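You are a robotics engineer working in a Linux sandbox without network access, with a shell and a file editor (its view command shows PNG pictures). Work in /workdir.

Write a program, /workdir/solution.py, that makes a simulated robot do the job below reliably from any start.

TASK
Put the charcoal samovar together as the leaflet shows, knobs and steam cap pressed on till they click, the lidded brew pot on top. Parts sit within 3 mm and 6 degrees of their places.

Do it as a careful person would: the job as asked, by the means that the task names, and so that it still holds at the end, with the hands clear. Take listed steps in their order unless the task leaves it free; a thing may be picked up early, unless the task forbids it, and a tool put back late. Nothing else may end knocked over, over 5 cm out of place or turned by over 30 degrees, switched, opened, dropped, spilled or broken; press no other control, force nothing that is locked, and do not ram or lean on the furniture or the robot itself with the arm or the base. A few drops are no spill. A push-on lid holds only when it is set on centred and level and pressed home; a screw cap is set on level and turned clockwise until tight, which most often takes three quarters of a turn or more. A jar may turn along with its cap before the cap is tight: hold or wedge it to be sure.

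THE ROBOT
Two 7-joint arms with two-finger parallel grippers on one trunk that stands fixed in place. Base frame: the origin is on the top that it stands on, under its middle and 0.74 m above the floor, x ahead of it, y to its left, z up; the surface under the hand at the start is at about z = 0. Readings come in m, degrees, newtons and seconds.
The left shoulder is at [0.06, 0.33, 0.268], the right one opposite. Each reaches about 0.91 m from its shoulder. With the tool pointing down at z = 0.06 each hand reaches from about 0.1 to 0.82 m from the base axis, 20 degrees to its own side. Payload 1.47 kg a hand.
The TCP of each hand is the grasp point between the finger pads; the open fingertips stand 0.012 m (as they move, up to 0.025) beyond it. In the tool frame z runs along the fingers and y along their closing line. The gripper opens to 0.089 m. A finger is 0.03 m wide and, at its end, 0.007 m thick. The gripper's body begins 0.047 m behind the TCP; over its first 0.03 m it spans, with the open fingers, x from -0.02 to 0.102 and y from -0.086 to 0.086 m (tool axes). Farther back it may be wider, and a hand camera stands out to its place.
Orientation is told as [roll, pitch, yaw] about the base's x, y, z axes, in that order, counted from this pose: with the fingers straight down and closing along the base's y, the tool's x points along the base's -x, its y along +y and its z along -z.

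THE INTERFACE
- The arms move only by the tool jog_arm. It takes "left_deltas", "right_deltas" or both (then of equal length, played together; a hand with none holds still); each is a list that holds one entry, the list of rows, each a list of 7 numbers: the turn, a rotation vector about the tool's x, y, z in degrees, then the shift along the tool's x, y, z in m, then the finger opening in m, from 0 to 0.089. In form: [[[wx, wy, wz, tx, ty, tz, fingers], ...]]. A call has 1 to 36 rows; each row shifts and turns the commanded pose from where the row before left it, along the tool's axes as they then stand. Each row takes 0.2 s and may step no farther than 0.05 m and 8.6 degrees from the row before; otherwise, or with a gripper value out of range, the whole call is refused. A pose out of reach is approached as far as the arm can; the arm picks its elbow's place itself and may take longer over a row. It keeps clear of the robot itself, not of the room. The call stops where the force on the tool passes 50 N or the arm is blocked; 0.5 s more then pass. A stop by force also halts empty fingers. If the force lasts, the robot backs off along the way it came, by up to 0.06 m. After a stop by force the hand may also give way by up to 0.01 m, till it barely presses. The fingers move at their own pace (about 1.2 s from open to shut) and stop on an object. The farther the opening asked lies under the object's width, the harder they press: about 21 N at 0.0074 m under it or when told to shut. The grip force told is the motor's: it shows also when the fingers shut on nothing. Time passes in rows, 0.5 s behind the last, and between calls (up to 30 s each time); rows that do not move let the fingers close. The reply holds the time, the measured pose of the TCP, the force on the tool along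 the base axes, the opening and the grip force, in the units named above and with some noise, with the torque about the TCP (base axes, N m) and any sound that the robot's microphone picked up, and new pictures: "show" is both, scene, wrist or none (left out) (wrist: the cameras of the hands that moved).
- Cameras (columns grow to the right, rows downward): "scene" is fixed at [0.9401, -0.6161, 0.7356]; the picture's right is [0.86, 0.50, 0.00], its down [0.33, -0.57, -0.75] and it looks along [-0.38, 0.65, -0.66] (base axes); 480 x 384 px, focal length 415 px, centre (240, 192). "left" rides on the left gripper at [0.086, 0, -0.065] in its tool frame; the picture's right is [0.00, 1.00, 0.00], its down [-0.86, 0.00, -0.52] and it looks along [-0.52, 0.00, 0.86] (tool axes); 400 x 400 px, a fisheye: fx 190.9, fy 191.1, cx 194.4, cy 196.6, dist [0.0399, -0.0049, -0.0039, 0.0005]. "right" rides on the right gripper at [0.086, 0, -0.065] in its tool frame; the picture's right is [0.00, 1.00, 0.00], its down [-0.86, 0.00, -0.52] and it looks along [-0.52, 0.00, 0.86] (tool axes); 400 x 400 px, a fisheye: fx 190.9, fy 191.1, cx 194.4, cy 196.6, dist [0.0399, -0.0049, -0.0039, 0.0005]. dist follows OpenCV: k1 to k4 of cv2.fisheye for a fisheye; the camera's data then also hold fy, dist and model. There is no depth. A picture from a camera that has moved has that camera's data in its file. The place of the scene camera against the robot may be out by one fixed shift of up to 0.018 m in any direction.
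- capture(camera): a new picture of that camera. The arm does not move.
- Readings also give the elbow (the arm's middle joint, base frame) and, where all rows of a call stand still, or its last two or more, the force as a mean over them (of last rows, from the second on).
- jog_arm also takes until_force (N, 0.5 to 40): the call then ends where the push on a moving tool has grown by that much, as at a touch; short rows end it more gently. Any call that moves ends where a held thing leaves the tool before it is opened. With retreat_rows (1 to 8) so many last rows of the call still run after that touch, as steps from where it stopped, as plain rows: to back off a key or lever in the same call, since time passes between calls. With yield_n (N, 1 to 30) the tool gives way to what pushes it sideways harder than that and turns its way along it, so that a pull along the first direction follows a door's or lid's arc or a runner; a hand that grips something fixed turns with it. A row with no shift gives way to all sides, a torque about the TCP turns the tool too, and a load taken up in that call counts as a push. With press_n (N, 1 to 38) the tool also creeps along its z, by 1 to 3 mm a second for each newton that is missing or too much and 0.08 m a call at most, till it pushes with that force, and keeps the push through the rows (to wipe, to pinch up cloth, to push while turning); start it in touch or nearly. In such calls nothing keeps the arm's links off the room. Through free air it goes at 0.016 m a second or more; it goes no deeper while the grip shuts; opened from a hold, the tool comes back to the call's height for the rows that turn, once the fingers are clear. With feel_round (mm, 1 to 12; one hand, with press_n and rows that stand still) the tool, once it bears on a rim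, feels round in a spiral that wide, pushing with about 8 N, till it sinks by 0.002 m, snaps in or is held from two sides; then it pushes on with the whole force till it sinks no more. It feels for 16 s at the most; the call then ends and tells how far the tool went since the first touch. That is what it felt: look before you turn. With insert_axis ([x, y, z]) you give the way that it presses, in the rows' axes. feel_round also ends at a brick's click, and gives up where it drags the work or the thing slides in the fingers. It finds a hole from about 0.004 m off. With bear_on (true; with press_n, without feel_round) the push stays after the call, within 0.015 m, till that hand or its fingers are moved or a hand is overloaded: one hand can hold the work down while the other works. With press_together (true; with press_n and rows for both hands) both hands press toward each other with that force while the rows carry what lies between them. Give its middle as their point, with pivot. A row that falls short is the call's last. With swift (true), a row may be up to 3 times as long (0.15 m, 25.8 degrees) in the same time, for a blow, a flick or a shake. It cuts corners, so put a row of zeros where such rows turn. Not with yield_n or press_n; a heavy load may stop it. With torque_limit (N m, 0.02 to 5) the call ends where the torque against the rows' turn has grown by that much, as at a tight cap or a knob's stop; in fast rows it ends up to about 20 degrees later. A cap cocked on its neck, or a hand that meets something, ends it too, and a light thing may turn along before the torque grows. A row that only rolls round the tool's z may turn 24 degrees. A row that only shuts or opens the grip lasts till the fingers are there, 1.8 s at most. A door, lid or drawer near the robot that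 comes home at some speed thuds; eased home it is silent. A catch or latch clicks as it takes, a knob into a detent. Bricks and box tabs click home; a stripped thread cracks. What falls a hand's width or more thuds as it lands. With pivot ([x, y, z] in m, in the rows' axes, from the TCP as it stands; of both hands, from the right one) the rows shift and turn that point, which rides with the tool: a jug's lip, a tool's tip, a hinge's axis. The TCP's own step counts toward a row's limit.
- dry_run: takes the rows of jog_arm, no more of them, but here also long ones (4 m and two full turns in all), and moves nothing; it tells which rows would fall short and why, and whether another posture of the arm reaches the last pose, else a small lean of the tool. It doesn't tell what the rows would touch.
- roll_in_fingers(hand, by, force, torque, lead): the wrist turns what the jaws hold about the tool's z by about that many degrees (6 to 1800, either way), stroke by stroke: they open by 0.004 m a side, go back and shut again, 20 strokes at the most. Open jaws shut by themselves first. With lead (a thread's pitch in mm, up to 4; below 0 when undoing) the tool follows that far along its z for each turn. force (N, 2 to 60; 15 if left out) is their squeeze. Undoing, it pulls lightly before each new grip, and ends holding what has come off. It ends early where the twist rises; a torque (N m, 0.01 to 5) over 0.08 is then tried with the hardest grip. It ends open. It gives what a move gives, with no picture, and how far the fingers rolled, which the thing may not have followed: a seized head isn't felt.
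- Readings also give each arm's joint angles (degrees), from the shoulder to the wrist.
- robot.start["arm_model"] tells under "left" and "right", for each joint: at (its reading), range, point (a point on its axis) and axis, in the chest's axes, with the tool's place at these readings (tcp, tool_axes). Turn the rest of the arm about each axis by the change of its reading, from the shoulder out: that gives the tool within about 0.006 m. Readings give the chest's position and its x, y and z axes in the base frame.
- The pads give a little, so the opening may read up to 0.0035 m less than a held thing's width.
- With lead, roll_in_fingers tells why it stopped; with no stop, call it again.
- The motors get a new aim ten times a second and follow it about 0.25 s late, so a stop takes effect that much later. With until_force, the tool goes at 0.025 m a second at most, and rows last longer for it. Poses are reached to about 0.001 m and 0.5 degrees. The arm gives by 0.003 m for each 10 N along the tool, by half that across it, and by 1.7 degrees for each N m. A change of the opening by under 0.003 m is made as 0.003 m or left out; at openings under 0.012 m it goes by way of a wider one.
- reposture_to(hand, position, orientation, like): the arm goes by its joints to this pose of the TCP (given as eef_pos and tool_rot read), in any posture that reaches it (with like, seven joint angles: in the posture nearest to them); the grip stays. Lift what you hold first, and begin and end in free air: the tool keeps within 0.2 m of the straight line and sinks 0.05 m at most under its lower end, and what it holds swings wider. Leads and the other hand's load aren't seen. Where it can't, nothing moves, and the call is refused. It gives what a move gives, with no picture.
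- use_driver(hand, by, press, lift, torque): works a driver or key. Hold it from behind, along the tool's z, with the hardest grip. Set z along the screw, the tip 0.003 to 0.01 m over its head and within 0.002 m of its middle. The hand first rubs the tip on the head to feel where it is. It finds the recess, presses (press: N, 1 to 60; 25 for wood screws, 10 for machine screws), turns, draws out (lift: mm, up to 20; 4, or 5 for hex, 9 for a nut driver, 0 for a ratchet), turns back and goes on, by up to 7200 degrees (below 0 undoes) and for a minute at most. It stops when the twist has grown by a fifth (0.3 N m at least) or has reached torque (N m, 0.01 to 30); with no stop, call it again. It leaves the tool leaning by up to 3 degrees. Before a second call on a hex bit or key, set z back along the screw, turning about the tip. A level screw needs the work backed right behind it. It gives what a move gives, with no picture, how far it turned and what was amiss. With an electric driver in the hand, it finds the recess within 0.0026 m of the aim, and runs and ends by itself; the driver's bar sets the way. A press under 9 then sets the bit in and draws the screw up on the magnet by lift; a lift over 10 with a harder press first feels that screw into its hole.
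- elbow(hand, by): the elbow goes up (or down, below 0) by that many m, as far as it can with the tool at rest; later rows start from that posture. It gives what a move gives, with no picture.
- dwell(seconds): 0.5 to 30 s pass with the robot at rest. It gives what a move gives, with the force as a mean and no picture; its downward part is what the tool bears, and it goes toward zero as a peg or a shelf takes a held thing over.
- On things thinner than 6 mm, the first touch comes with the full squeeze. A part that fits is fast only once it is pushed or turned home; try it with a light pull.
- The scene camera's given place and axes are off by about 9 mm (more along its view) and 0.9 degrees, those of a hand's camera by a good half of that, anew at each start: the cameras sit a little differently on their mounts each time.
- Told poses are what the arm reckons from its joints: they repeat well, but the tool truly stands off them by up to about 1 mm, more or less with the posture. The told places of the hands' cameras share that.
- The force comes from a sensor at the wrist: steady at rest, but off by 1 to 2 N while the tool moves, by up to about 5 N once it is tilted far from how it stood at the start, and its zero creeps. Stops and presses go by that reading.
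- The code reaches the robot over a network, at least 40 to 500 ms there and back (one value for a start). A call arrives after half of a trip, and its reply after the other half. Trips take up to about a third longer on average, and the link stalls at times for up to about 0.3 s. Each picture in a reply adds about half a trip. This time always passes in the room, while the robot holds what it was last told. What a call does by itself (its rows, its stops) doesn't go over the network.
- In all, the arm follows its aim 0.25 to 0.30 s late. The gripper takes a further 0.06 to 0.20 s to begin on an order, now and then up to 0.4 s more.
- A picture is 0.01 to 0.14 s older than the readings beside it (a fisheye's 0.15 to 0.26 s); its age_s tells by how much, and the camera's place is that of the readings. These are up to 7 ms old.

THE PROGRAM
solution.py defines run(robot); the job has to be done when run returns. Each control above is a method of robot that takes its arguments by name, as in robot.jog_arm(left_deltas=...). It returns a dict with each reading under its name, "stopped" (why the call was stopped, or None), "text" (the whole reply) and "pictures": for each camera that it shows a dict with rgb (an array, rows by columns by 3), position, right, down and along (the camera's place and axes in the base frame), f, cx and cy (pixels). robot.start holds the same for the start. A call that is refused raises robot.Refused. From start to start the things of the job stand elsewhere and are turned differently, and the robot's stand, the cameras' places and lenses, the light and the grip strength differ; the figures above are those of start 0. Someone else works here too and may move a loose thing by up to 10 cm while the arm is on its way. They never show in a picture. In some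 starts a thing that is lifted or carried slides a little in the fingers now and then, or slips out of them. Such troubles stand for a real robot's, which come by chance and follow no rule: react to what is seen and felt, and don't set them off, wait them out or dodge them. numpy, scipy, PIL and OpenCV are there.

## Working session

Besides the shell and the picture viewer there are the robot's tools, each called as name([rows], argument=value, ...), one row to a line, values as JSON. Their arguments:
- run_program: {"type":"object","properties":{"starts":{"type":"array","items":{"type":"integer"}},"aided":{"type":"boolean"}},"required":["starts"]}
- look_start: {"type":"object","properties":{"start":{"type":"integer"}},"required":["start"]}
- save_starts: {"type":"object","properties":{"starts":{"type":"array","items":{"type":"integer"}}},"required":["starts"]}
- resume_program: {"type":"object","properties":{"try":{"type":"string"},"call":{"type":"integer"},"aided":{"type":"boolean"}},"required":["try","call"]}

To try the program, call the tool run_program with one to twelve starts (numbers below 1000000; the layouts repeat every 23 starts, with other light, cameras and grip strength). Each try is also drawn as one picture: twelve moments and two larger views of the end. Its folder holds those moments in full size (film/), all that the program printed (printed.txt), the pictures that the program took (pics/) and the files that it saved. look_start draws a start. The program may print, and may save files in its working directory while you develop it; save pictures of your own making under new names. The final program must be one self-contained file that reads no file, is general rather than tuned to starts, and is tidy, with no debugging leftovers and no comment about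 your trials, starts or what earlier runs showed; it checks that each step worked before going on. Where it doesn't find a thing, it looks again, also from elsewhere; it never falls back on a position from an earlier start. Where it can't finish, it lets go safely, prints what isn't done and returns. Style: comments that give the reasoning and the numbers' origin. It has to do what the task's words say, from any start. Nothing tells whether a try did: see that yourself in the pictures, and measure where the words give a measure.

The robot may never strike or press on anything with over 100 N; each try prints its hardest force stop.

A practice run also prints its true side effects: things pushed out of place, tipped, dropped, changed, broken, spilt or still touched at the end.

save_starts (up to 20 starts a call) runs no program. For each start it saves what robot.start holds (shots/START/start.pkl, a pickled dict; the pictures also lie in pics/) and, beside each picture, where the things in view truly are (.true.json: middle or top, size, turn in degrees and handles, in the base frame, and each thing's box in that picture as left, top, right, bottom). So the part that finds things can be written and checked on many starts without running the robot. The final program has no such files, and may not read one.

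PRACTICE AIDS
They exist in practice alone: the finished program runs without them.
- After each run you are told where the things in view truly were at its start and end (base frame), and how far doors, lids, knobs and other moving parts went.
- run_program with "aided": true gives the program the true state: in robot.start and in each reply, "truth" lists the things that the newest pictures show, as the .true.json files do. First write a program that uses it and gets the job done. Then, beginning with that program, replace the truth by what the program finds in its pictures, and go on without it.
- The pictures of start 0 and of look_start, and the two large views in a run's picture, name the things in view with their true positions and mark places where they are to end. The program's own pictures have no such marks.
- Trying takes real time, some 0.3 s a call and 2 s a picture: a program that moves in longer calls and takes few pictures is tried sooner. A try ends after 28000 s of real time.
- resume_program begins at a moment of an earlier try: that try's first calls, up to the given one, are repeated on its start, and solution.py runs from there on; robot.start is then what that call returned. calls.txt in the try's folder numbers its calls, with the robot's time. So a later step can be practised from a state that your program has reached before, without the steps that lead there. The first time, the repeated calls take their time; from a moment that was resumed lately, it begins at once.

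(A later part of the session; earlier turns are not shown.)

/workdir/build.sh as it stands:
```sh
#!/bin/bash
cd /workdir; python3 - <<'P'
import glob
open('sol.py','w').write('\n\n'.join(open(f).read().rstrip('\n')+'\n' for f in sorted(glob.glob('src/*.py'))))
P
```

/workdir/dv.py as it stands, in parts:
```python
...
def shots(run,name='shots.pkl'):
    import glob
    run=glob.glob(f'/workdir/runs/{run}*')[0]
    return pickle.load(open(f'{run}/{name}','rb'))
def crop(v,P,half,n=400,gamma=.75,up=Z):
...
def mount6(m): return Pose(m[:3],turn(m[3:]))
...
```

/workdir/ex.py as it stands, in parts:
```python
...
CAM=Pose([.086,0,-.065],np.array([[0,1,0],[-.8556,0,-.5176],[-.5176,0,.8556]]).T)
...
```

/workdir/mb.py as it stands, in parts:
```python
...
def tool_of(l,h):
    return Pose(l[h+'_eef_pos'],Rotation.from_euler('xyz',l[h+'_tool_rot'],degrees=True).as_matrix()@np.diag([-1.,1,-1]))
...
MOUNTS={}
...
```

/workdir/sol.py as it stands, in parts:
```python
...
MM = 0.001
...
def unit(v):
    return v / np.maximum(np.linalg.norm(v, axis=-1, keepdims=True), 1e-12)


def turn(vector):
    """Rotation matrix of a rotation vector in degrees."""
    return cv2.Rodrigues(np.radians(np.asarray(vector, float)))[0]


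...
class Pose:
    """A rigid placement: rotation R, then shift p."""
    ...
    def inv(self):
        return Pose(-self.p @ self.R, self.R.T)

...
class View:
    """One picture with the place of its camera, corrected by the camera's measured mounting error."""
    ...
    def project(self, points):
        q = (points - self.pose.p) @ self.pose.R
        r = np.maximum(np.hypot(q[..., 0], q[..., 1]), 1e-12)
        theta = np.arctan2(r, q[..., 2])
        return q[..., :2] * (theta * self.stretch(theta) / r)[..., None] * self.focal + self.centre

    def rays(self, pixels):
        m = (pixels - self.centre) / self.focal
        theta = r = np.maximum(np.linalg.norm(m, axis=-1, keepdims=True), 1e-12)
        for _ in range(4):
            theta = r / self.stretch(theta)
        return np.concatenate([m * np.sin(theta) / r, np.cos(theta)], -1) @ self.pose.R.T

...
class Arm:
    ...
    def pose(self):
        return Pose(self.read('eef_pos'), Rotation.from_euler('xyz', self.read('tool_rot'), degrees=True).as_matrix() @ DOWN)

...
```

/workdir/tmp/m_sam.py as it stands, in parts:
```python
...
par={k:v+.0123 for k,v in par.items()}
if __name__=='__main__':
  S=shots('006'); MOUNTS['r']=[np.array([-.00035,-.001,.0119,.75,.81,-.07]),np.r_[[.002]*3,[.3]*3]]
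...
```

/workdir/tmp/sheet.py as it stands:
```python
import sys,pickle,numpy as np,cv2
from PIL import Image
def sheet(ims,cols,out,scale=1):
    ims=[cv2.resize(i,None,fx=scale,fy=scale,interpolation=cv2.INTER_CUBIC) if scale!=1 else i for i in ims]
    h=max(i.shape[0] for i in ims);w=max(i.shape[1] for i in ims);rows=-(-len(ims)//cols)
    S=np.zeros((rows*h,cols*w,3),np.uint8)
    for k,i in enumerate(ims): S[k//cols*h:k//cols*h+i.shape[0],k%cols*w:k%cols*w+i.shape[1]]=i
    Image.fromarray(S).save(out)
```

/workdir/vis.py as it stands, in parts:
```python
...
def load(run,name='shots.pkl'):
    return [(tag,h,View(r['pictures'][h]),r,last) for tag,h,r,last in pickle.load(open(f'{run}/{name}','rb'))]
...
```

run_program(starts=[11], aided=true)

```text
start 11: the program ran to its end; ended at 748 s after 407 calls; force stops 2, the hardest at 63 N; side effects: none; picture: runs/010_start11/film.png
truly, at the start (base frame, m): charcoal samovar middle [0.525, 0.039, 0.075], turned 90.0 degrees; copper flue middle [0.511, -0.339, 0.07], turned 36.0 degrees; ring lid middle [0.448, 0.221, 0.026], turned -171.0 degrees; tap key middle [0.44, -0.193, 0.037], turned -9.0 degrees; wooden grip middle [0.388, -0.113, 0.019], turned 36.0 degrees; wooden grip middle [0.504, -0.11, 0.019], turned 76.0 degrees; samovar crown middle [0.404, 0.342, 0.027], turned 1.0 degrees; little brew pot middle [0.601, 0.279, 0.036], turned -15.0 degrees; brew pot lid middle [0.581, 0.422, 0.023], turned 129.0 degrees; black lid knob middle [0.682, -0.205, 0.011], turned 169.0 degrees; black lid knob middle [0.62, -0.09, 0.011], turned -157.0 degrees; steam cap middle [0.605, -0.311, 0.019], turned 127.0 degrees; samovar leaflet middle [0.213, -0.051, 0.133], turned 98.0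 degrees; drying board middle [0.542, 0.316, 0.005], turned 88.0 degrees; polishing board middle [0.527, -0.222, 0.015], turned 92.0 degrees
truly, at the end (base frame, m): charcoal samovar middle [0.521, 0.041, 0.075], turned 99.0 degrees; ring lid middle [0.494, 0.037, 0.159], turned 92.0 degrees; tap key middle [0.584, -0.085, 0.01], turned -166.0 degrees; wooden grip middle [0.478, 0.124, 0.126], turned 99.0 degrees; wooden grip middle [0.409, -0.06, 0.009], turned 94.0 degrees; samovar crown middle [0.493, 0.036, 0.192], turned -30.0 degrees; little brew pot middle [0.493, 0.036, 0.225], turned 90.0 degrees; brew pot lid middle [0.492, 0.037, 0.257], turned 89.0 degrees; black lid knob middle [0.492, 0.077, 0.167], turned 171.0 degrees; black lid knob middle [0.495, -0.003, 0.167], turned -154.0 degrees; steam cap middle [0.454, 0.036, 0.165], turned 115.0 degrees; gilt-rimmed glass middle [0.338, 0.635, 0.051], turned 90.0 degrees; glass holder middle [0.422, 0.608, 0.038], turned 90.0 degrees; glass board middle [0.38, 0.67, 0.005], turned 90.0 degrees; gilt-rimmed glass middle [0.338, 0.755, 0.051], turned 90.0 degrees; glass holder middle [0.422, 0.728, 0.038], turned 90.0 degrees
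.2  0. ] w 31.4 0.0  []
   truth charcoal samovar [  4.54 -28.64  75.  ] 9.0 0
   truth black lid knob [ 40.54   0.36 167.  ] 80.0 0
   truth black lid knob [-39.46  -1.64 167.  ] -245.0 0
  tip touch [-39.76  -0.74 201.9 ] F [ 0.4 -0.1  0.9] w 0.0 21.2  much as was asked; the commanded pose n []
  tip press 20 [-38.96  -1.44 201.7 ] F [-6.6 -6.3 19.9] w 0.0 19.9  []
  tip press 37 [-38.76  -2.04 201.6 ] F [-12.3 -11.1  36.9] w 0.0 20.1  []
[(array([ 40.54,   0.36, 167.  ]), 0), (array([-39.46,  -2.64, 167.  ]), 0)]
samovar crown [0.404, 0.342, 0.027] 1.0 strain 0.28
  shut [305.84  89.06  51.5 ] F [ 0.  -0.7  0.6] w 58.1 25.5  []
  lift [305.84  88.66 101.  ] F [-0.1 -0.6 -0.4] w 58.1 25.2  []
  over [ -0.06  -0.54 236.4 ] F [-0.1 -0.5 -0.5] w 58.1 25.3  []
   truth [ -0.46  -0.64 212.  ] -120.0 0
  touch [ -0.76  -0.64 216.5 ] F [-0.4 -0.4  0.6] w 58.1 25.5  much as was asked; the commanded pose n []
  press 5 [ -0.86  -0.84 216.4 ] F [-0.1 -0.8  5. ] w 58.1 24.9  []
  press 15 [ -1.46  -1.84 211.3 ] F [-1.  -0.1 11.5] w 57.7 24.7  []
  open [ -1.26  -1.54 211.1 ] F [-0.1 -0.5  0.2] w 69.6 0.0  []
   truth charcoal samovar [  4.54 -28.64  75.  ] 9.0 0
   truth samovar crown [ -0.46  -1.64 192.  ] -120.0 0
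little brew pot [0.601, 0.279, 0.036] -15.0 strain 0.01
  shut [ 242.84 -108.64   51.5 ] F [-0.3 -0.5  0.6] w 58.1 25.2  []
  lift [ 243.04 -108.74  101.1 ] F [-0.2 -0.6 -0.7] w 58.1 25.8  []
  over [ -0.66  -0.34 256.3 ] F [-0.4 -0.3 -0.6] w 58.1 25.5  []
   truth [ -0.46  -0.64 241.  ] 0.0 0
  touch [ -0.16  -0.44 240.3 ] F [-0.5 -0.4  0.5] w 58.1 25.6  much as was asked; the commanded pose n []
  press 4 [ -0.26  -0.64 240.3 ] F [-1.1  0.3  2.9] w 58.1 25.4  []
  open [ -0.16  -0.34 238.3 ] F [-0.3 -0.6  0.3] w 70.3 0.0  []
   truth charcoal samovar [  4.54 -28.64  75.  ] 9.0 0
   truth little brew pot [ -0.46  -0.64 225.  ] 0.0 0
brew pot lid [0.581, 0.422, 0.023] 129.0 strain 0.0
  shut [385.74 -88.84  50.  ] F [-0.3 -0.3  0.3] w 13.7 25.9  []
  lift [385.44 -88.44  99.8 ] F [-0.1 -0.3  0.1] w 13.7 26.4  []
  over [ -0.26   0.16 299.3 ] F [-0.2 -0.6  0.1] w 13.7 25.8  []
   truth [ -0.46   0.36 272.  ] -1.0 0
  touch [  0.04  -0.44 284.  ] F [-0.4 -0.5  0.9] w 13.7 25.5  much as was asked; the commanded pose n []
  press 3 [  0.34   0.06 283.9 ] F [-0.3 -0.1  3. ] w 13.7 26.3  []
  open [  0.34   0.26 283.  ] F [-0.1 -0.8  0.4] w 24.8 0.0  []
   truth charcoal samovar [  4.54 -28.64  75.  ] 9.0 0
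   truth brew pot lid [  0.54   0.36 257.  ] -1.0 0
```

```bash
cd /workdir && sed 's/ much as was asked; the commanded pose n//' runs/010_start11/printed.txt | grep -v 'charcoal samovar \[ *-0\.' | cut -c1-170 | head -112 | tr -s ' '
```

```text
wooden grip [0.388, -0.113, 0.019] 36.0 strain 0.23
 shut [-151.7 108.7 36.9] F [ 0.3 -0.1 0.1] w 17.8 25.7 []
 lift [-151.8 107.6 86.7] F [ 0.2 0.1 -0.4] w 17.8 26.1 []
 over [ 88.2 -0.8 163.5] F [ 0. -0.1 -0.2] w 17.8 26.1 []
 truth [ 88. -1. 144.] 0.0 9
 touch [ 88.6 -0.2 146.2] F [-0.1 -0.2 0.6] w 17.8 26.5 []
 press 4 [ 88.7 -0.4 146. ] F [-1.9 -2.2 5.3] w 17.8 25.9 []
 open [ 88.6 -0.3 145.9] F [ 0.1 -0.1 0.1] w 29.6 0.0 []
 truth charcoal samovar [ 0. -29. 75.] 0.0 0
 truth wooden grip [ 88. -1. 126.] 0.0 9
wooden grip [0.504, -0.11, 0.019] 76.0 strain 0.03
 shut [-154.4 -23.4 88.3] F [ 0.3 0.1 -0.3] w 0.0 14.8 []
 lift [-153.1 -22.8 137.9] F [ 0.2 0. -0.1] w 0.0 14.2 []
LOST [([0.479, 0.123, 0.126], 63), ([0.504, -0.11, 0.019], 9)]
moved [0.49 0.04 0. ]
wooden grip [0.504, -0.11, 0.019] 76.0 strain 0.03
 shut [-146.96 -11.24 36.5 ] F [ 0.3 0.1 -0.1] w 17.8 25.3 []
 lift [-146.76 -11.04 86.9 ] F [ 0.3 0.1 -0.2] w 17.8 26.1 []
 over [-88.06 -0.04 164. ] F [ 0.3 0.3 -0.3] w 17.8 25.9 []
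 truth [ 87.54 13.36 126. ] 9.0 63
 truth [-88.46 -0.64 146. ] 0.0 8
 touch [-88.26 0.06 159.7 ] F [0.2 0.3 0.2] w 17.8 25.5 []
 press 4 [-88.16 -0.14 159.7 ] F [-1.1 -1. 3.9] w 17.8 25.7 []
 open [-88.16 -0.24 159.7 ] F [ 0.2 0.3 -0.1] w 29.6 0.0 ['heard: thud']
 truth charcoal samovar [ 4.54 -28.64 75. ] 9.0 0
 truth wooden grip [ 87.54 13.36 126. ] 9.0 63
tap key [0.44, -0.193, 0.037] -9.0 strain 0.06
 shut [-229.86 52.16 65.5 ] F [0.3 0.1 0.1] w 5.9 25.1 []
 lift [-230.16 51.66 115.6 ] F [ 0.3 0.2 -0.5] w 5.9 24.6 []
 over [ -0.36 -87.64 148. ] F [ 0.3 0.2 -0.5] w 5.9 25.2 []
 truth [ -0.46 -87.64 119. ] 0.0 0
 touch [ 0.24 -88.14 127.9 ] F [0.1 0. 0.3] w 5.9 25.5 []
 press 5 [ 0.34 -88.14 127.9 ] F [0.5 0.1 3.7] w 5.9 25.0 []
 press 15 [ 0.74 -90.84 126.5 ] F [-0.3 -2.3 14.3] w 5.9 25.4 []
 open [ 0.64 -91.04 127.5 ] F [0.3 0. 0. ] w 18.1 0.0 []
 truth charcoal samovar [ 4.54 -28.64 75. ] 10.0 0
copper flue [0.511, -0.339, 0.07] 36.0 strain 0.0
 shut [-374.46 -18.84 129. ] F [ 0.4 -0.2 0.1] w 31.8 25.9 []
 lift [-374.46 -18.74 178.8 ] F [ 0.3 0.1 -1.3] w 31.8 25.6 []
 over [ -0.36 -0.64 286.3 ] F [ 0.4 0. -1.1] w 31.8 26.0 []
 truth [ -0.46 -0.64 227. ] -34.0 0
 touch [ 0.24 -0.24 185.6 ] F [0.3 0.1 0.2] w 31.8 26.2 []
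 press 5 [ 0.44 -0.34 185.6 ] F [-0.4 -0.9 3.7] w 31.8 25.7 []
 press 15 [ 1.64 -1.24 183. ] F [-0.8 -1.4 11.9] w 31.4 25.5 []
 open [ 1.64 -1.04 182.9 ] F [0.2 0.1 0.1] w 44.0 0.0 []
 truth charcoal samovar [ 4.54 -28.64 75. ] 10.0 0
 truth copper flue [ -0.46 0.36 126. ] -36.0 0
ring lid [0.448, 0.221, 0.026] -171.0 strain 0.12
 shut [184.24 43.36 52.3 ] F [ 0.4 -0.3 0.9] w 42.9 25.8 []
 lift [184.94 43.96 102.3 ] F [ 0.4 -0.7 -1. ] w 42.9 25.7 []
 over [ 0.44 0.06 235.8 ] F [ 0.3 -0.6 -0.8] w 42.9 26.0 []
 truth [ 1.54 0.36 209. ] -1.0 0
 touch [ 0.14 0.36 185.4 ] F [ 0.2 -0.7 -1. ] w 42.9 25.8 []
 press 5 [ -0.76 -0.94 185.2 ] F [-0.6 0.5 4.5] w 42.9 26.0 []
 press 15 [ -0.96 -1.04 184.3 ] F [-3.2 1.7 12.7] w 42.9 24.8 []
 open [ -0.86 -0.94 184.3 ] F [ 0.3 -0.5 0.6] w 55.5 0.1 []
 truth charcoal samovar [ 4.54 -28.64 75. ] 10.0 0
 truth ring lid [ 0.54 -0.64 159. ] -1.0 0
steam cap [0.605, -0.311, 0.019] 127.0 strain 0.0
 shut [-348.16 -112.24 40.3 ] F [0.4 0. 0.2] w 16.6 25.8 []
 lift [-347.66 -112.94 90.6 ] F [ 0.4 0. -0.2] w 16.6 25.6 []
 over [ -0.06 39.86 205.7 ] F [0.4 0.1 0. ] w 16.6 25.3 []
 truth [ -0.46 38.36 184. ] 37.0 0
 touch [ -0.76 39.96 187.7 ] F [0.3 0. 0.6] w 16.6 25.7 []
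 press 6 [ 0.04 39.66 187.7 ] F [-1.8 -1.7 6.7] w 16.6 25.7 []
 press 12 [ 0.14 39.56 187.2 ] F [-1.9 -2.7 11. ] w 16.6 26.3 []
 press 20 [ 0.34 38.76 181.6 ] F [-4.3 -5.1 20.3] w 16.6 25.9 []
 press 35 [ 0.64 38.46 181.5 ] F [-10.4 -11.4 35.6] w 16.6 26.2 []
 open [ 0.94 38.46 181.6 ] F [0.4 1. 1.8] w 29.2 0.1 []
 truth charcoal samovar [ 4.54 -28.64 75. ] 10.0 0
 truth steam cap [ -1.46 38.36 166. ] 24.0 0
 tip touch [ -0.26 39.66 199.9 ] F [ 0.4 -0.1 0.6] w 0.0 20.1 []
 tip press 20 [ 1.14 38.76 199.1 ] F [-3.6 -4.3 19.9] w 0.0 20.3 []
 tip press 37 [ 2.14 38.46 198.3 ] F [-10.1 -9.4 37.2] w 0.0 20.4 ['heard: snap']
[(array([ -0.46, 39.36, 165. ]), 0)]
black lid knob [0.682, -0.205, 0.011] 169.0 strain 0.01
 shut [-241.06 -188.94 35.8 ] F [-0.2 0.2 2.7] w 19.2 26.2 []
 lift [-241.56 -189.34 84.2 ] F [ 0.6 0. -0.1] w 19.2 25.8 []
 over [ 40.14 -0.54 208.8 ] F [ 0.6 -0.1 0. ] w 19.2 26.3 []
 truth [ 39.54 -0.64 184. ] 80.0 0
 touch [ 40.54 -0.84 193. ] F [ 0.5 -0.1 0.6] w 19.2 26.0 []
 press 6 [ 40.84 -0.84 192.9 ] F [ 0.4 -0.4 5.7] w 19.2 26.2 []
 press 12 [ 41.04 -0.84 192.8 ] F [-1.8 -3. 11.8] w 19.2 25.6 []
 press 20 [ 41.84 -1.24 190.1 ] F [-3.7 -3.8 18.9] w 19.2 25.8 []
 press 35 [ 43.74 -1.04 181.7 ] F [-7.7 -7.9 35.9] w 19.2 26.0 []
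 open [ 43.64 -1.04 181.4 ] F [ 0.5 -0.2 0.4] w 31.4 0.0 []
 truth charcoal samovar [ 4.54 -28.64 75. ] 9.0 0
 truth black lid knob [ 41.54 0.36 168. ] 80.0 0
 tip touch [ 41.14 -1.34 203. ] F [ 0.4 -0.2 0.8] w 0.0 20.9 []
 tip press 20 [ 42.44 -2.64 202.4 ] F [-2.3 -4.3 19.7] w 0.0 21.5 []
 tip press 37 [ 44.84 -2.14 201.5 ] F [-7.1 -6.2 36.2] w 0.0 20.3 ['heard: snap']
[(array([ 40.54, 1.36, 167. ]), 0), (array([-126.46, -127.64, 11. ]), 0)]
black lid knob [0.62, -0.09, 0.011] -157.0 strain 0.01
 shut [-126.06 -127.14 35.6 ] F [-0.2 -0.5 3.1] w 19.6 26.0 []
 lift [-126.56 -127.14 84.8 ] F [ 0.6 -0.2 -0.1] w 19.6 26.0 []
 over [-40.06 0.46 208.5 ] F [ 0.5 -0.1 -0.1] w 19.2 25.5 []
 truth [ 40.54 1.36 167. ] 80.0 0
 truth [-40.46 0.36 183. ] -246.0 6
 touch [-40.16 -0.04 193.8 ] F [0.4 0.1 0.8] w 19.2 25.9 []
 press 6 [-39.66 -0.24 193.5 ] F [-1.6 -1.6 5.8] w 19.2 25.5 []
 press 12 [-39.06 -0.84 193. ] F [-2.2 -2.4 11.4] w 19.2 25.4 []
 press 20 [-38.26 -1.94 190. ] F [-2. -2.7 17.3] w 19.2 26.1 []
 press 35 [-37.56 -1.84 181.8 ] F [-10.3 -8. 35.7] w 19.2 25.7 ['heard: snap']
 open [-37.86 -1.74 181.7 ] F [ 0.6 -0.2 0. ] w 31.4 0.0 []
 truth charcoal samovar [ 4.54 -28.64 75. ] 9.0 0
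 truth black lid knob [ 40.54 0.36 167. ] 80.0 0
 truth black lid knob [-39.46 -1.64 167. ] -245.0 0
 tip touch [-39.76 -0.74 201.9 ] F [ 0.4 -0.1 0.9] w 0.0 21.2 []
 tip press 20 [-38.96 -1.44 201.7 ] F [-6.6 -6.3 19.9] w 0.0 19.9 []
 tip press 37 [-38.76 -2.04 201.6 ] F [-12.3 -11.1 36.9] w 0.0 20.1 []
[(array([ 40.54, 0.36, 167. ]), 0), (array([-39.46, -2.64, 167. ]), 0)]
samovar crown [0.404, 0.342, 0.027] 1.0 strain 0.28
```

View /workdir/runs/010_start11/film.png

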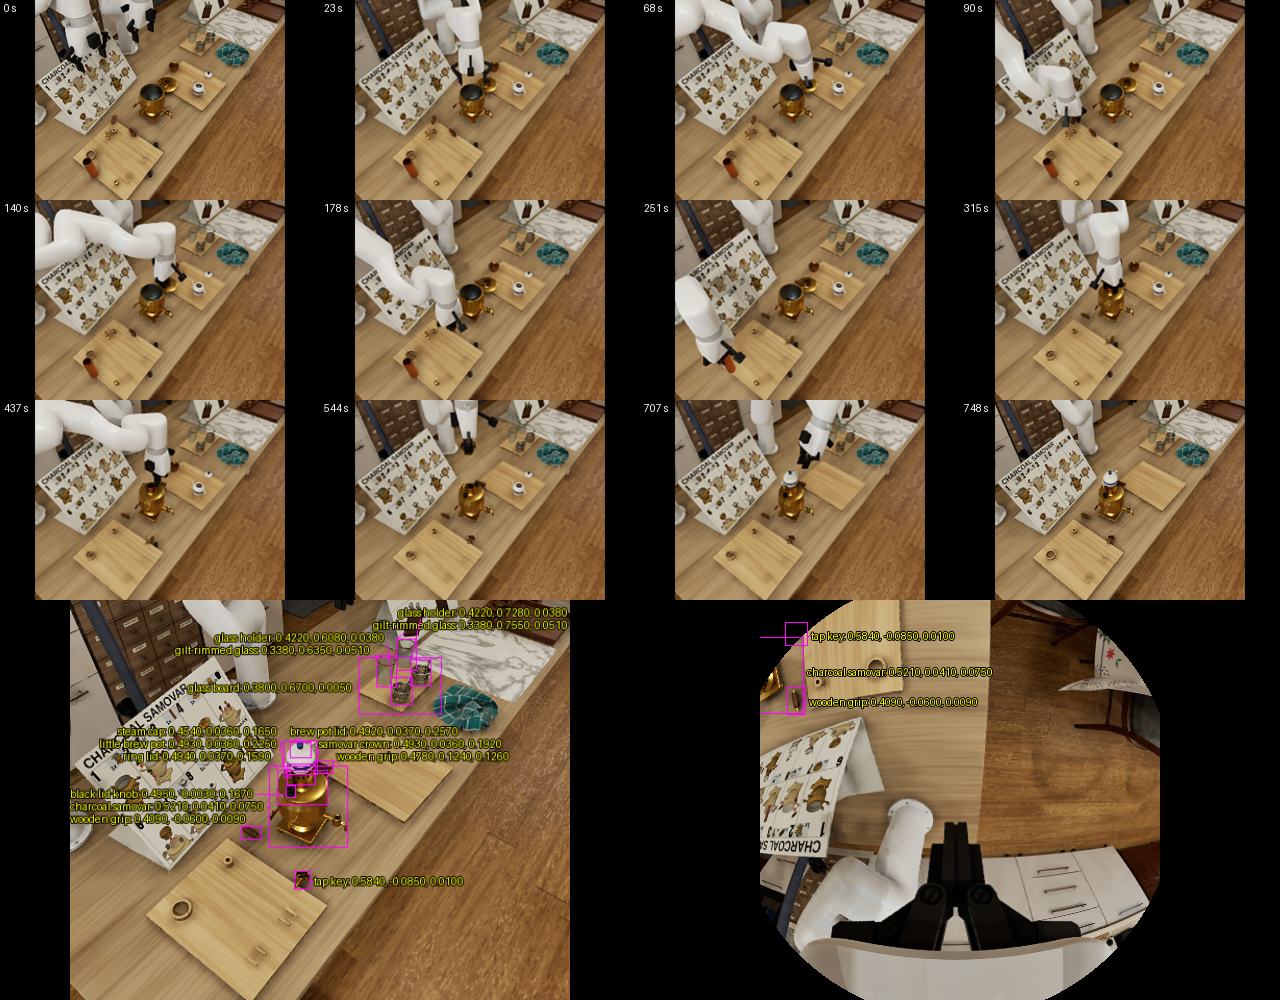

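```bash
cd /workdir && cp solution.py tmp/aided_assembly.py
cat > tmp/v3.py <<'E'
from m_parts import *
S=shots('010'); MOUNTS.update(pickle.load(open('tmp/m009.pkl','rb')))
ims=[]
for name,half,dz in(('wooden grip',.04,.02),('samovar crown',.04,.025),('little brew pot',.06,.02),('brew pot lid',.028,.028)):
    ks=[k for k,s in enumerate(S) if s[0]=='seen '+name]; print(name,ks)
    for k in ks[:4]:
        tag,h,r,l=S[k]; v=View(r['pictures'][h],mount6(MOUNTS[h][0][:6])); o='left' if h=='right' else 'right'
        ims.append(crop(v,tool_of(l,o)((0,0,dz)),half,330)[0])
ks=[k for k,s in enumerate(S) if s[0]=='end']; print(ks)
for k in (ks[0],ks[4],ks[9],ks[-1]):
    tag,h,r,l=S[k]; v=View(r['pictures'][h],mount6(MOUNTS[h][0][:6])); ims.append(crop(v,(.493,.037,.205),.08,330)[0])
sheet(ims,4,'tmp/a.png')
E
./py tmp/v3.py
```

```text
wooden grip [11, 12, 13, 14, 15, 16]
samovar crown [83, 84, 85, 86, 87, 88]
little brew pot [98, 99, 100, 101, 102, 103]
brew pot lid [112, 113, 114, 115, 116, 117]
[123, 124, 125, 126, 127, 128, 129, 130, 131, 132]
```

View /workdir/tmp/a.png

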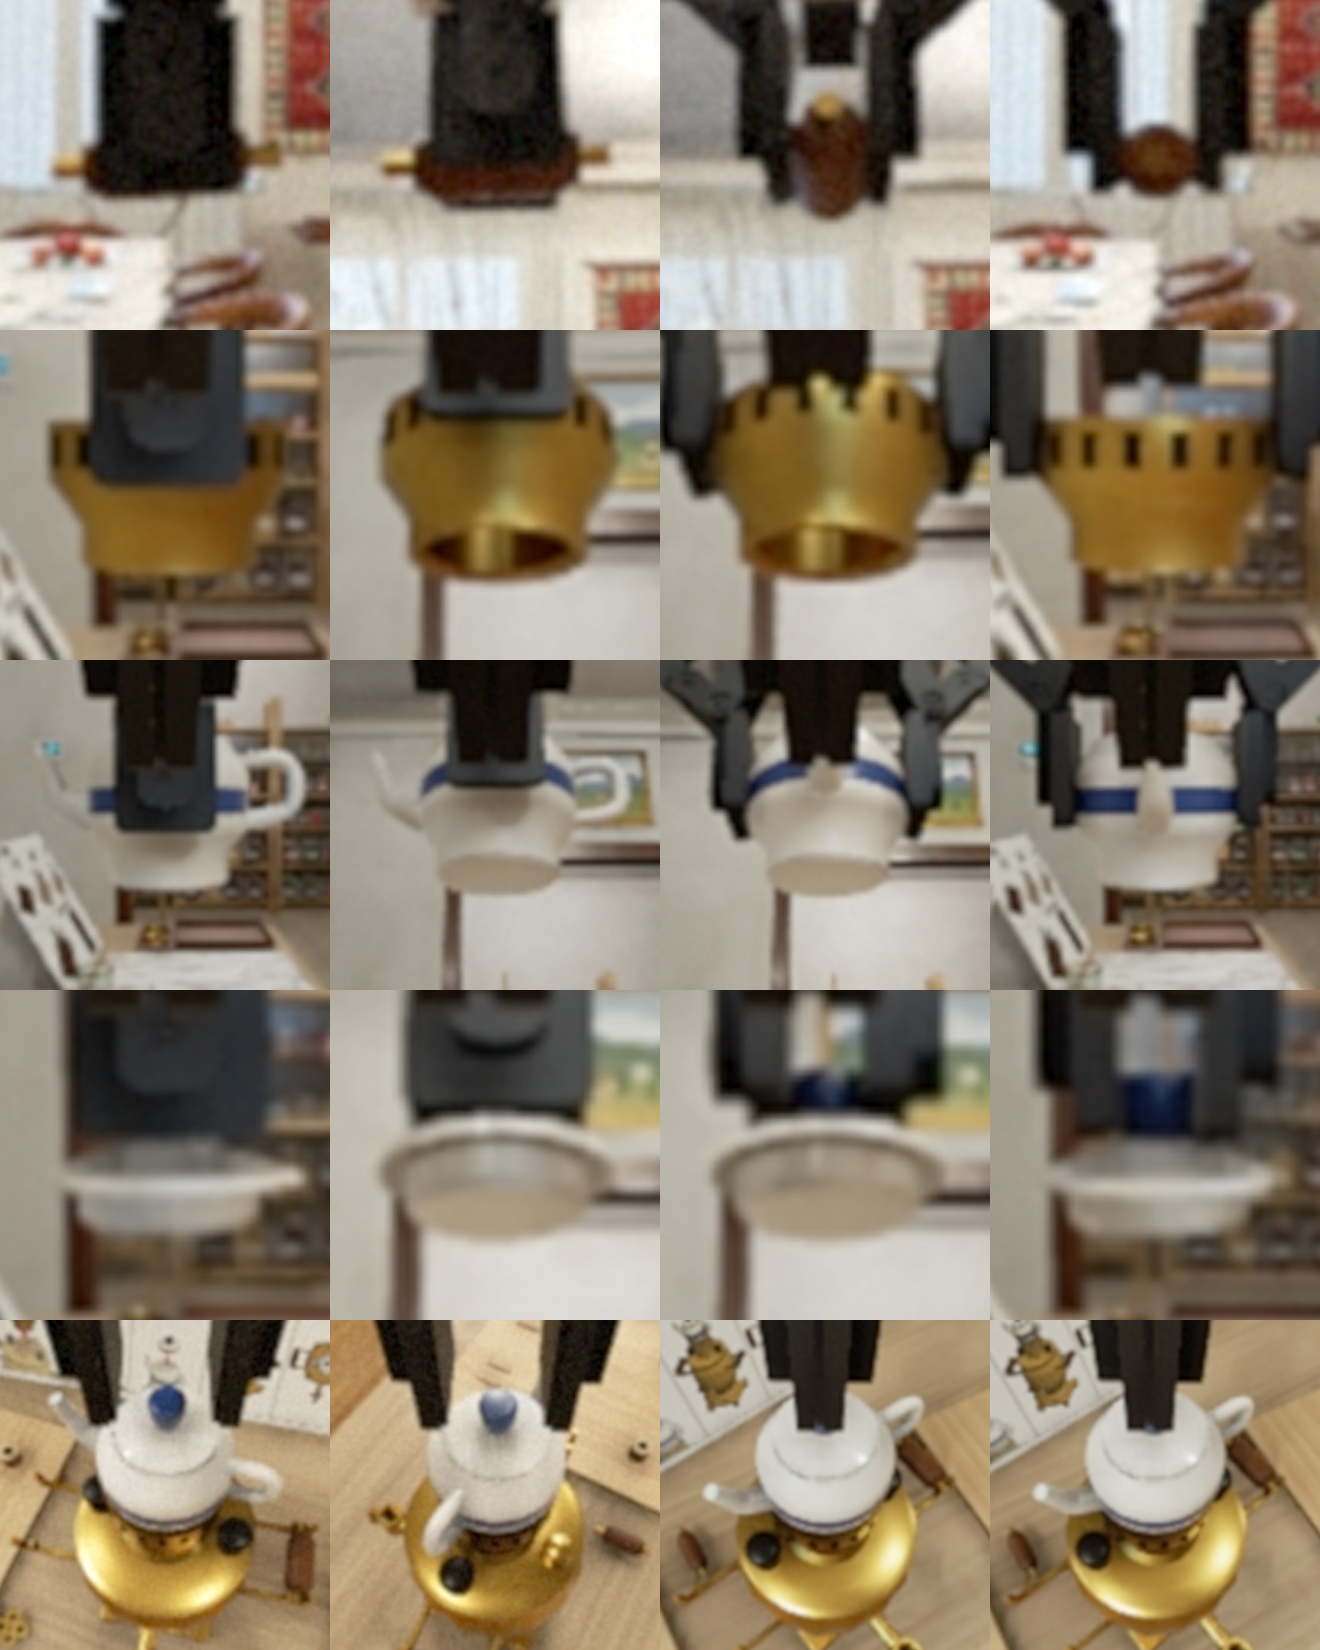

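```bash
cd /workdir && cat > tmp/v4.py <<'E'
from m_parts import *
def plane(v,T,ax,rng,sc=3.2):
    a=np.arange(rng[0],rng[1],1/sc); b=np.arange(rng[2],rng[3],1/sc)
    Q=np.zeros((len(b),len(a),3)); Q[...,ax]=a[None,:]*1e-3; Q[...,2]=b[:,None]*1e-3
    im=cv2.remap(v.rgb,v.project(T(Q)).astype(np.float32),None,cv2.INTER_CUBIC); im=(255*(im/255.)**.55).astype(np.uint8)
    for x in range(-200,200,20):
        if rng[0]<x<rng[1]: u=int((x-rng[0])*sc); im[::3,u]=(0,200,255); cv2.putText(im,str(x),(u-8,12),0,.35,(255,0,0))
    for z in range(-300,60,20):
        if rng[2]<z<rng[3]: u=int((z-rng[2])*sc); im[u,::3]=(0,200,255); cv2.putText(im,str(z),(2,u),0,.35,(255,0,0))
    return im
if __name__=='__main__':
    S=shots('007'); m=mount6(np.array([-.0013,-.0017,.0105,.5,1.1,-.4]))
    for k in range(20):
        tag,h,r,l=S[k]
        if h=='right': T=tool_of(l,'left'); print(k,tag,T.inv(View(r['pictures'][h],m).pose.p)*1e3,l['left_grip_width'])
E
./py tmp/v4.py
```

```text
0 hand [  -0.38 -289.39  -63.17] 0.0888
2 hand [ 202.7  -203.8   -64.08] 0.0888
4 hand [288.82  -1.3  -62.26] 0.0888
6 hand [288.38  -0.57 -63.88] 0.05
8 hand [288.31  -1.76 -61.78] 0.02
10 hand [288.09  -1.08 -62.97] 0.0
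12 hand [204.5  203.23 -64.43] 0.0888
14 hand [  1.18 288.99 -64.27] 0.0888
16 hand [-288.78    0.99  -63.08] 0.0888
18 hand [-288.28   -0.62  -63.58] 0.02
```

```bash
cd /workdir && cat > tmp/v5.py <<'E'
from v4 import *
S=shots('007'); m=mount6(np.array([-.0013,-.0017,.0105,.5,1.1,-.4])); ims=[]
for k,ax in((16,1),(18,1),(0,0)):
    tag,h,r,l=S[k]; ims.append(plane(View(r['pictures'][h],m),tool_of(l,'left'),ax,(-100,100,-290,40) if ax else (-80,120,-290,40),2.8))
sheet(ims,3,'tmp/a.png')
E
./py tmp/v5.py
```

```text
(no output)
```

View /workdir/tmp/a.png

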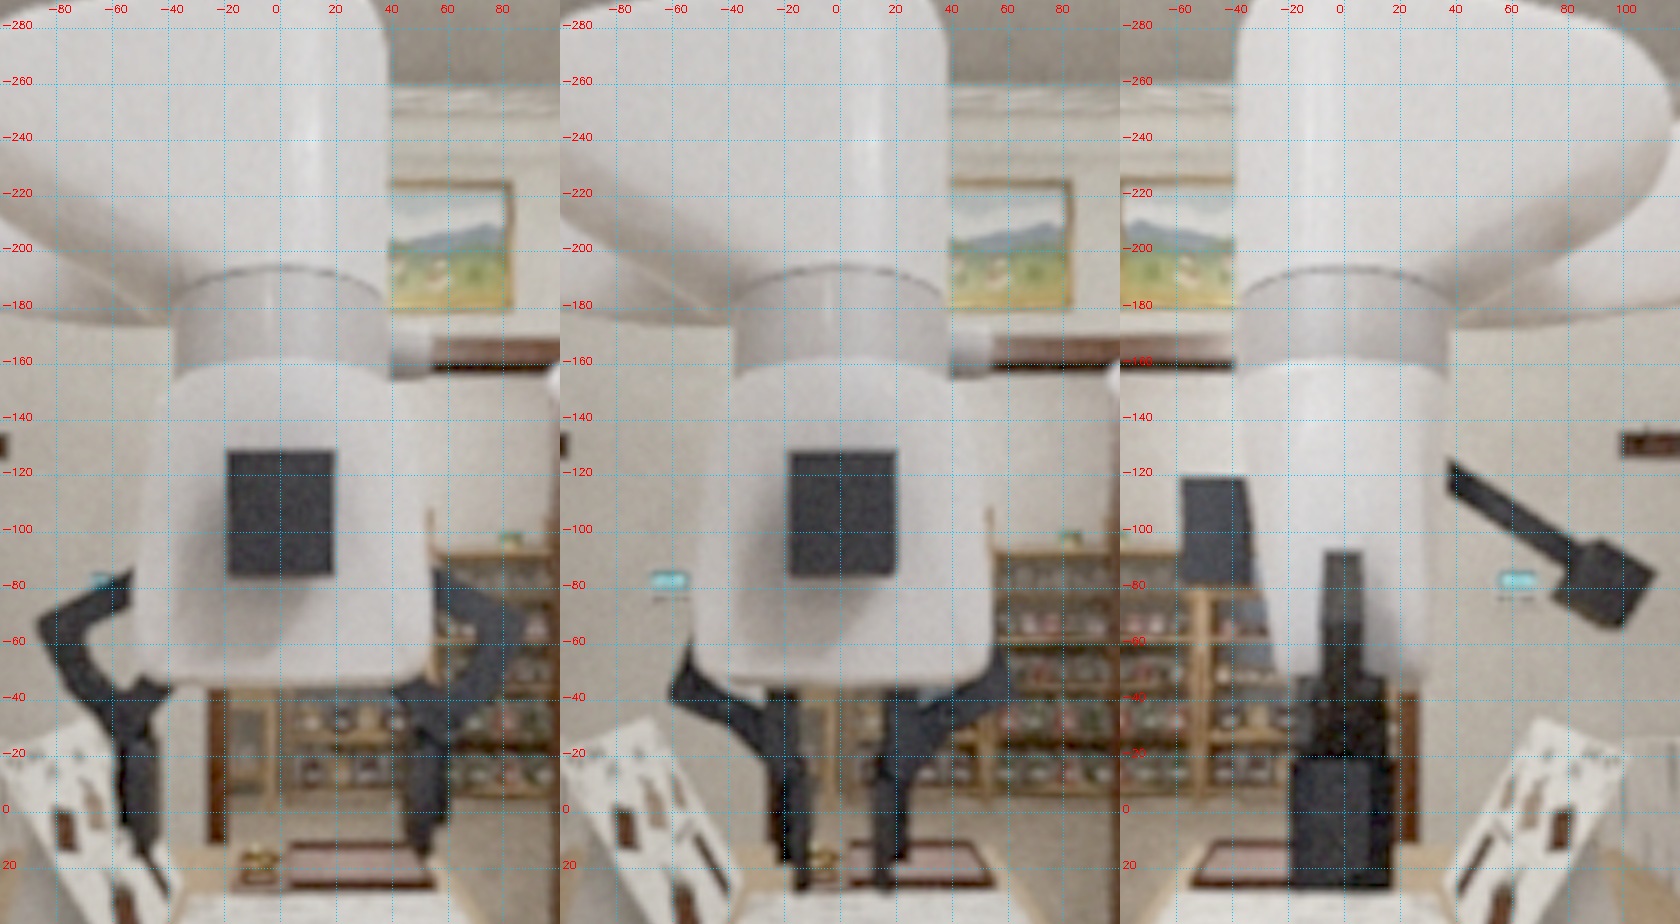

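```bash
cd /workdir
./py - <<'E'
from dv import *
S=shots('010'); last={}
for k,(tag,h,r,l) in enumerate(S):
    j=np.array(l[h+'_joint angles'])
    if h not in last or abs(j[2]-last[h])>14:
        last[h]=j[2]; print(k,tag,h,j.round(0),l[h+'_elbow'],np.round(l[h+'_eef_pos'],2),np.round(l[h+'_tool_rot']))
st=pickle.load(open('shots/0/start.pkl','rb')); m=st['arm_model']['right']
print(np.array(m['range']).tolist())
E
```

```text
0 cal left [  26.   39.   -2.   61.    6.  113. -117.] [0.2619, 0.232, 0.464] [0.51 0.1  0.23] [28. 18. 43.]
4 cal right [  41.   22.    4.   83.  -18.   98. -148.] [0.178, -0.2211, 0.519] [ 0.46 -0.04  0.26] [-26.  11.  12.]
5 cal right [ 81.  40. -35.  78. -27.  96.  93.] [0.126, -0.1159, 0.4652] [ 0.48 -0.    0.24] [ 35.  47. 154.]
6 cal right [ 46.  27.  -8.  90.  23.  54. -12.] [0.1891, -0.206, 0.5058] [0.52 0.12 0.2 ] [ -15.   12. -142.]
7 cal right [ 43.  21.   7.  92.   3.  82. -88.] [0.1699, -0.2199, 0.522] [0.38 0.06 0.2 ] [-16.   5. -44.]
8 around wooden grip right [  5.   8.  28. 145.  -9.  28.  94.] [0.147, -0.2978, 0.551] [ 0.39 -0.11  0.04] [ -0.   0. 126.]
11 seen wooden grip left [ -8. -15.  24. 121.  63.  69.  83.] [0.0361, 0.3059, 0.5642] [0.45 0.02 0.38] [  0. -54. -90.]
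55 around steam cap right [ -5.  30.   7. 110.  -6.  41.   6.] [0.249, -0.34, 0.497] [ 0.6  -0.31  0.04] [  0.  -0. 180.]
58 over steam cap right [ 21.  15.  24. 103.  -7.  63.  48.] [0.1668, -0.266, 0.5381] [0.45 0.04 0.21] [  0.  -0. 180.]
63 pre black lid knob right [  7.  26.   5. 115. -19.  20.  28.] [0.233, -0.3039, 0.5089] [ 0.65 -0.21  0.09] [   0.   21. -180.]
64 around black lid knob right [ -7.  48.  24.  84. -22.  53. -66.] [0.3101, -0.3379, 0.4289] [ 0.68 -0.21  0.03] [  0.   0. -90.]
89 held samovar crown left [-14.  -4.  45.  98.   3.  85.  76.] [0.0881, 0.2989, 0.563] [0.45 0.08 0.36] [   0.   -0. -135.]
98 seen little brew pot right [-29. -18.  38. 121.  68.  77.  80.] [0.029, -0.2751, 0.559] [ 0.45 -0.04  0.38] [  0. -54.  90.]
118 held brew pot lid left [-40.  -8.  68.  98.   7.  84.  72.] [0.0759, 0.28, 0.5609] [0.45 0.08 0.36] [   0.    0. -135.]
126 end left [-24. -24.  43. 129.  39.  56. 121.] [-0.0028, 0.2631, 0.551] [0.46 0.09 0.29] [ -0. -24. -60.]
127 end left [-17.  22.  65.  86. -21.  90. 169.] [0.2001, 0.3229, 0.5311] [0.49 0.05 0.32] [ -0.   6. -60.]
128 end right [-61. -67.  63. 121.  76.  88. 121.] [-0.0261, -0.0801, 0.4056] [ 0.45 -0.01  0.29] [  0. -24.  50.]
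129 end right [-98. -34.  94. 112.  78.  96.  58.] [0.1328, -0.1739, 0.5109] [ 0.51 -0.06  0.26] [  0. -49. 100.]
[[-175.0, 175.0], [-116.0, 118.0], [-175.0, 175.0], [-3.0, 181.0], [-175.0, 175.0], [-95.0, 178.0], [-175.0, 175.0]]
```

```bash
cd /workdir && cat > src/20_hand.py <<'E'
# ---------------------------------------------------------------- the hand

WIDE = 0.089
LENS = Pose([0.086, 0, -0.065], turn(Y * -31.2) @ turn(Z * 90))  # the hand camera in the tool frame, as told


def tip_of(width):
    """How far the fingertips stand beyond the TCP; measured by touching the table at these openings."""
    return np.interp(width / MM, [0, 20, 30, 50, 70, 89], [24.2, 25, 24.8, 22.9, 18.8, 12.3]) * MM


def bar(start, end, half_thickness, half_depth, across):
    """A box (centre, axes, half sizes) that runs from start to end and is half_depth deep along across."""
    start, end = np.array(start, float), np.array(end, float)
    along = unit(end - start)
    return ((start + end) / 2, np.column_stack([along, across, np.cross(along, across)]),
            (np.linalg.norm(end - start) / 2, half_depth, half_thickness))


class Hand:
    """The gripper, its camera and the wrist as boxes in the tool frame; the first two are the finger pads.
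    The sizes (mm) were read off pictures that one hand took of the other."""

    def __init__(self, width):
        gap, tip, swung = width / MM / 2, tip_of(width) / MM, (width / MM - 20) / 69
        knuckle = (55 + 24 * swung, -43 - 25 * swung)
        boxes = [bar((0, s * (gap + 3.7), tip), (0, s * (gap + 3.7), tip - 42), 3.7, 15.3, X) for s in (-1, 1)]
        for s in (-1, 1):
            root = (0, s * (gap + 10), tip - 44)
            boxes += [bar((0, s * (gap + 10), tip - 8), (0, s * (gap + 10), tip - 48), 5, 9, X),
                      bar(root, (0, s * (knuckle[0] + 4), knuckle[1] - 2), 9, 8, X),
                      bar((0, s * knuckle[0], knuckle[1] + 6), (0, s * 45, -88), 9, 7, X),
                      bar(root, (0, s * 19, -70), 8, 14, X)]
        boxes += [bar((2, 0, -46), (2, 0, -90), 52, 27, X), bar((0, 0, -90), (0, 0, -155), 49, 36, X),
                  bar((-45, 0, -79), (-45, 0, -121), 17, 14, X), bar((85, 0, -67), (101, 0, -95), 16, 16, Y),
                  bar((34, 0, -123), (88, 0, -87), 7, 8, Y), bar((0, 8, -155), (0, 8, -180), 47, 39, X),
                  bar((0, 0, -180), (0, 0, -290), 42, 42, X)]
        self.centres, self.axes, self.halves = (np.array(column, float) for column in zip(*boxes))
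        self.centres *= MM
        self.halves *= MM
        self.stacked = self.axes.transpose(1, 0, 2).reshape(3, -1)
        self.offsets = np.einsum('bi,bij->bj', self.centres, self.axes)
        signs = np.array([(x, y, z) for x in (-1, 1) for y in (-1, 1) for z in (-1, 1)])
        self.corners = (self.centres[:, None] + np.einsum('bij,bkj->bki', self.axes, signs * self.halves[:, None])).reshape(-1, 3)

    def distance(self, points):
        """From each point to each box."""
        local = (points @ self.stacked).reshape(len(points), -1, 3) - self.offsets
        return np.sqrt((np.maximum(np.abs(local) - self.halves, 0) ** 2).sum(2))

    def cast(self, eye, rays, grow=0.0007):
        """Distance along each ray to the hand; the camera's own housing is left out for an eye at the lens."""
        start = (eye @ self.stacked).reshape(-1, 3) - self.offsets
        slow = 1 / ((rays @ self.stacked).reshape(len(rays), -1, 3) + 1e-15)
        middle, half = -start * slow, (self.halves + grow) * np.abs(slow)
        enter, leave = (middle - half).max(2), (middle + half).min(2)
        return np.where((enter < leave) & (enter > 0.025), enter, np.inf).min(1)
E
sed -i '/^WIDE = 0.089$/d' src/50_arm.py && ./build.sh && cat > tmp/v6.py <<'E'
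from m_parts import *
from ex import CAM
print(LENS.R,CAM.R)
S=shots('010'); MOUNTS.update(pickle.load(open('tmp/m009.pkl','rb'))); ims=[]
for k in [k for k,s in enumerate(S) if s[0] in('cal','over tap key','over ring lid','over black lid knob','over little brew pot','seen brew pot lid')][7:16]:
    tag,h,r,l=S[k]; v=View(r['pictures'][h],mount6(MOUNTS[h][0][:6])); im=cv2.resize((255*(v.rgb/255.)**.7).astype(np.uint8),None,fx=1.25,fy=1.25)
    px=(np.stack(np.meshgrid(np.arange(500),np.arange(500)),-1).reshape(-1,2)+.5)/1.25-.5; m=np.zeros(len(px),bool)
    for g in('left','right'):
        T=tool_of(l,g); H=Hand(l[g+'_grip_width']); rays=v.rays(px)@T.R
        m|=np.concatenate([np.isfinite(H.cast(T.inv(v.pose.p),c)) for c in np.array_split(rays,10)])
    m=m.reshape(500,500); im[m^ndimage.binary_erosion(m)]=(0,255,255); ims.append(im)
sheet(ims[:6],3,'tmp/a.png')
E
./py tmp/v6.py
```

```text
[[ 0.   -0.86 -0.52]
 [ 1.    0.    0.  ]
 [ 0.   -0.52  0.86]] [[ 0.   -0.86 -0.52]
 [ 1.    0.    0.  ]
 [ 0.   -0.52  0.86]]
```

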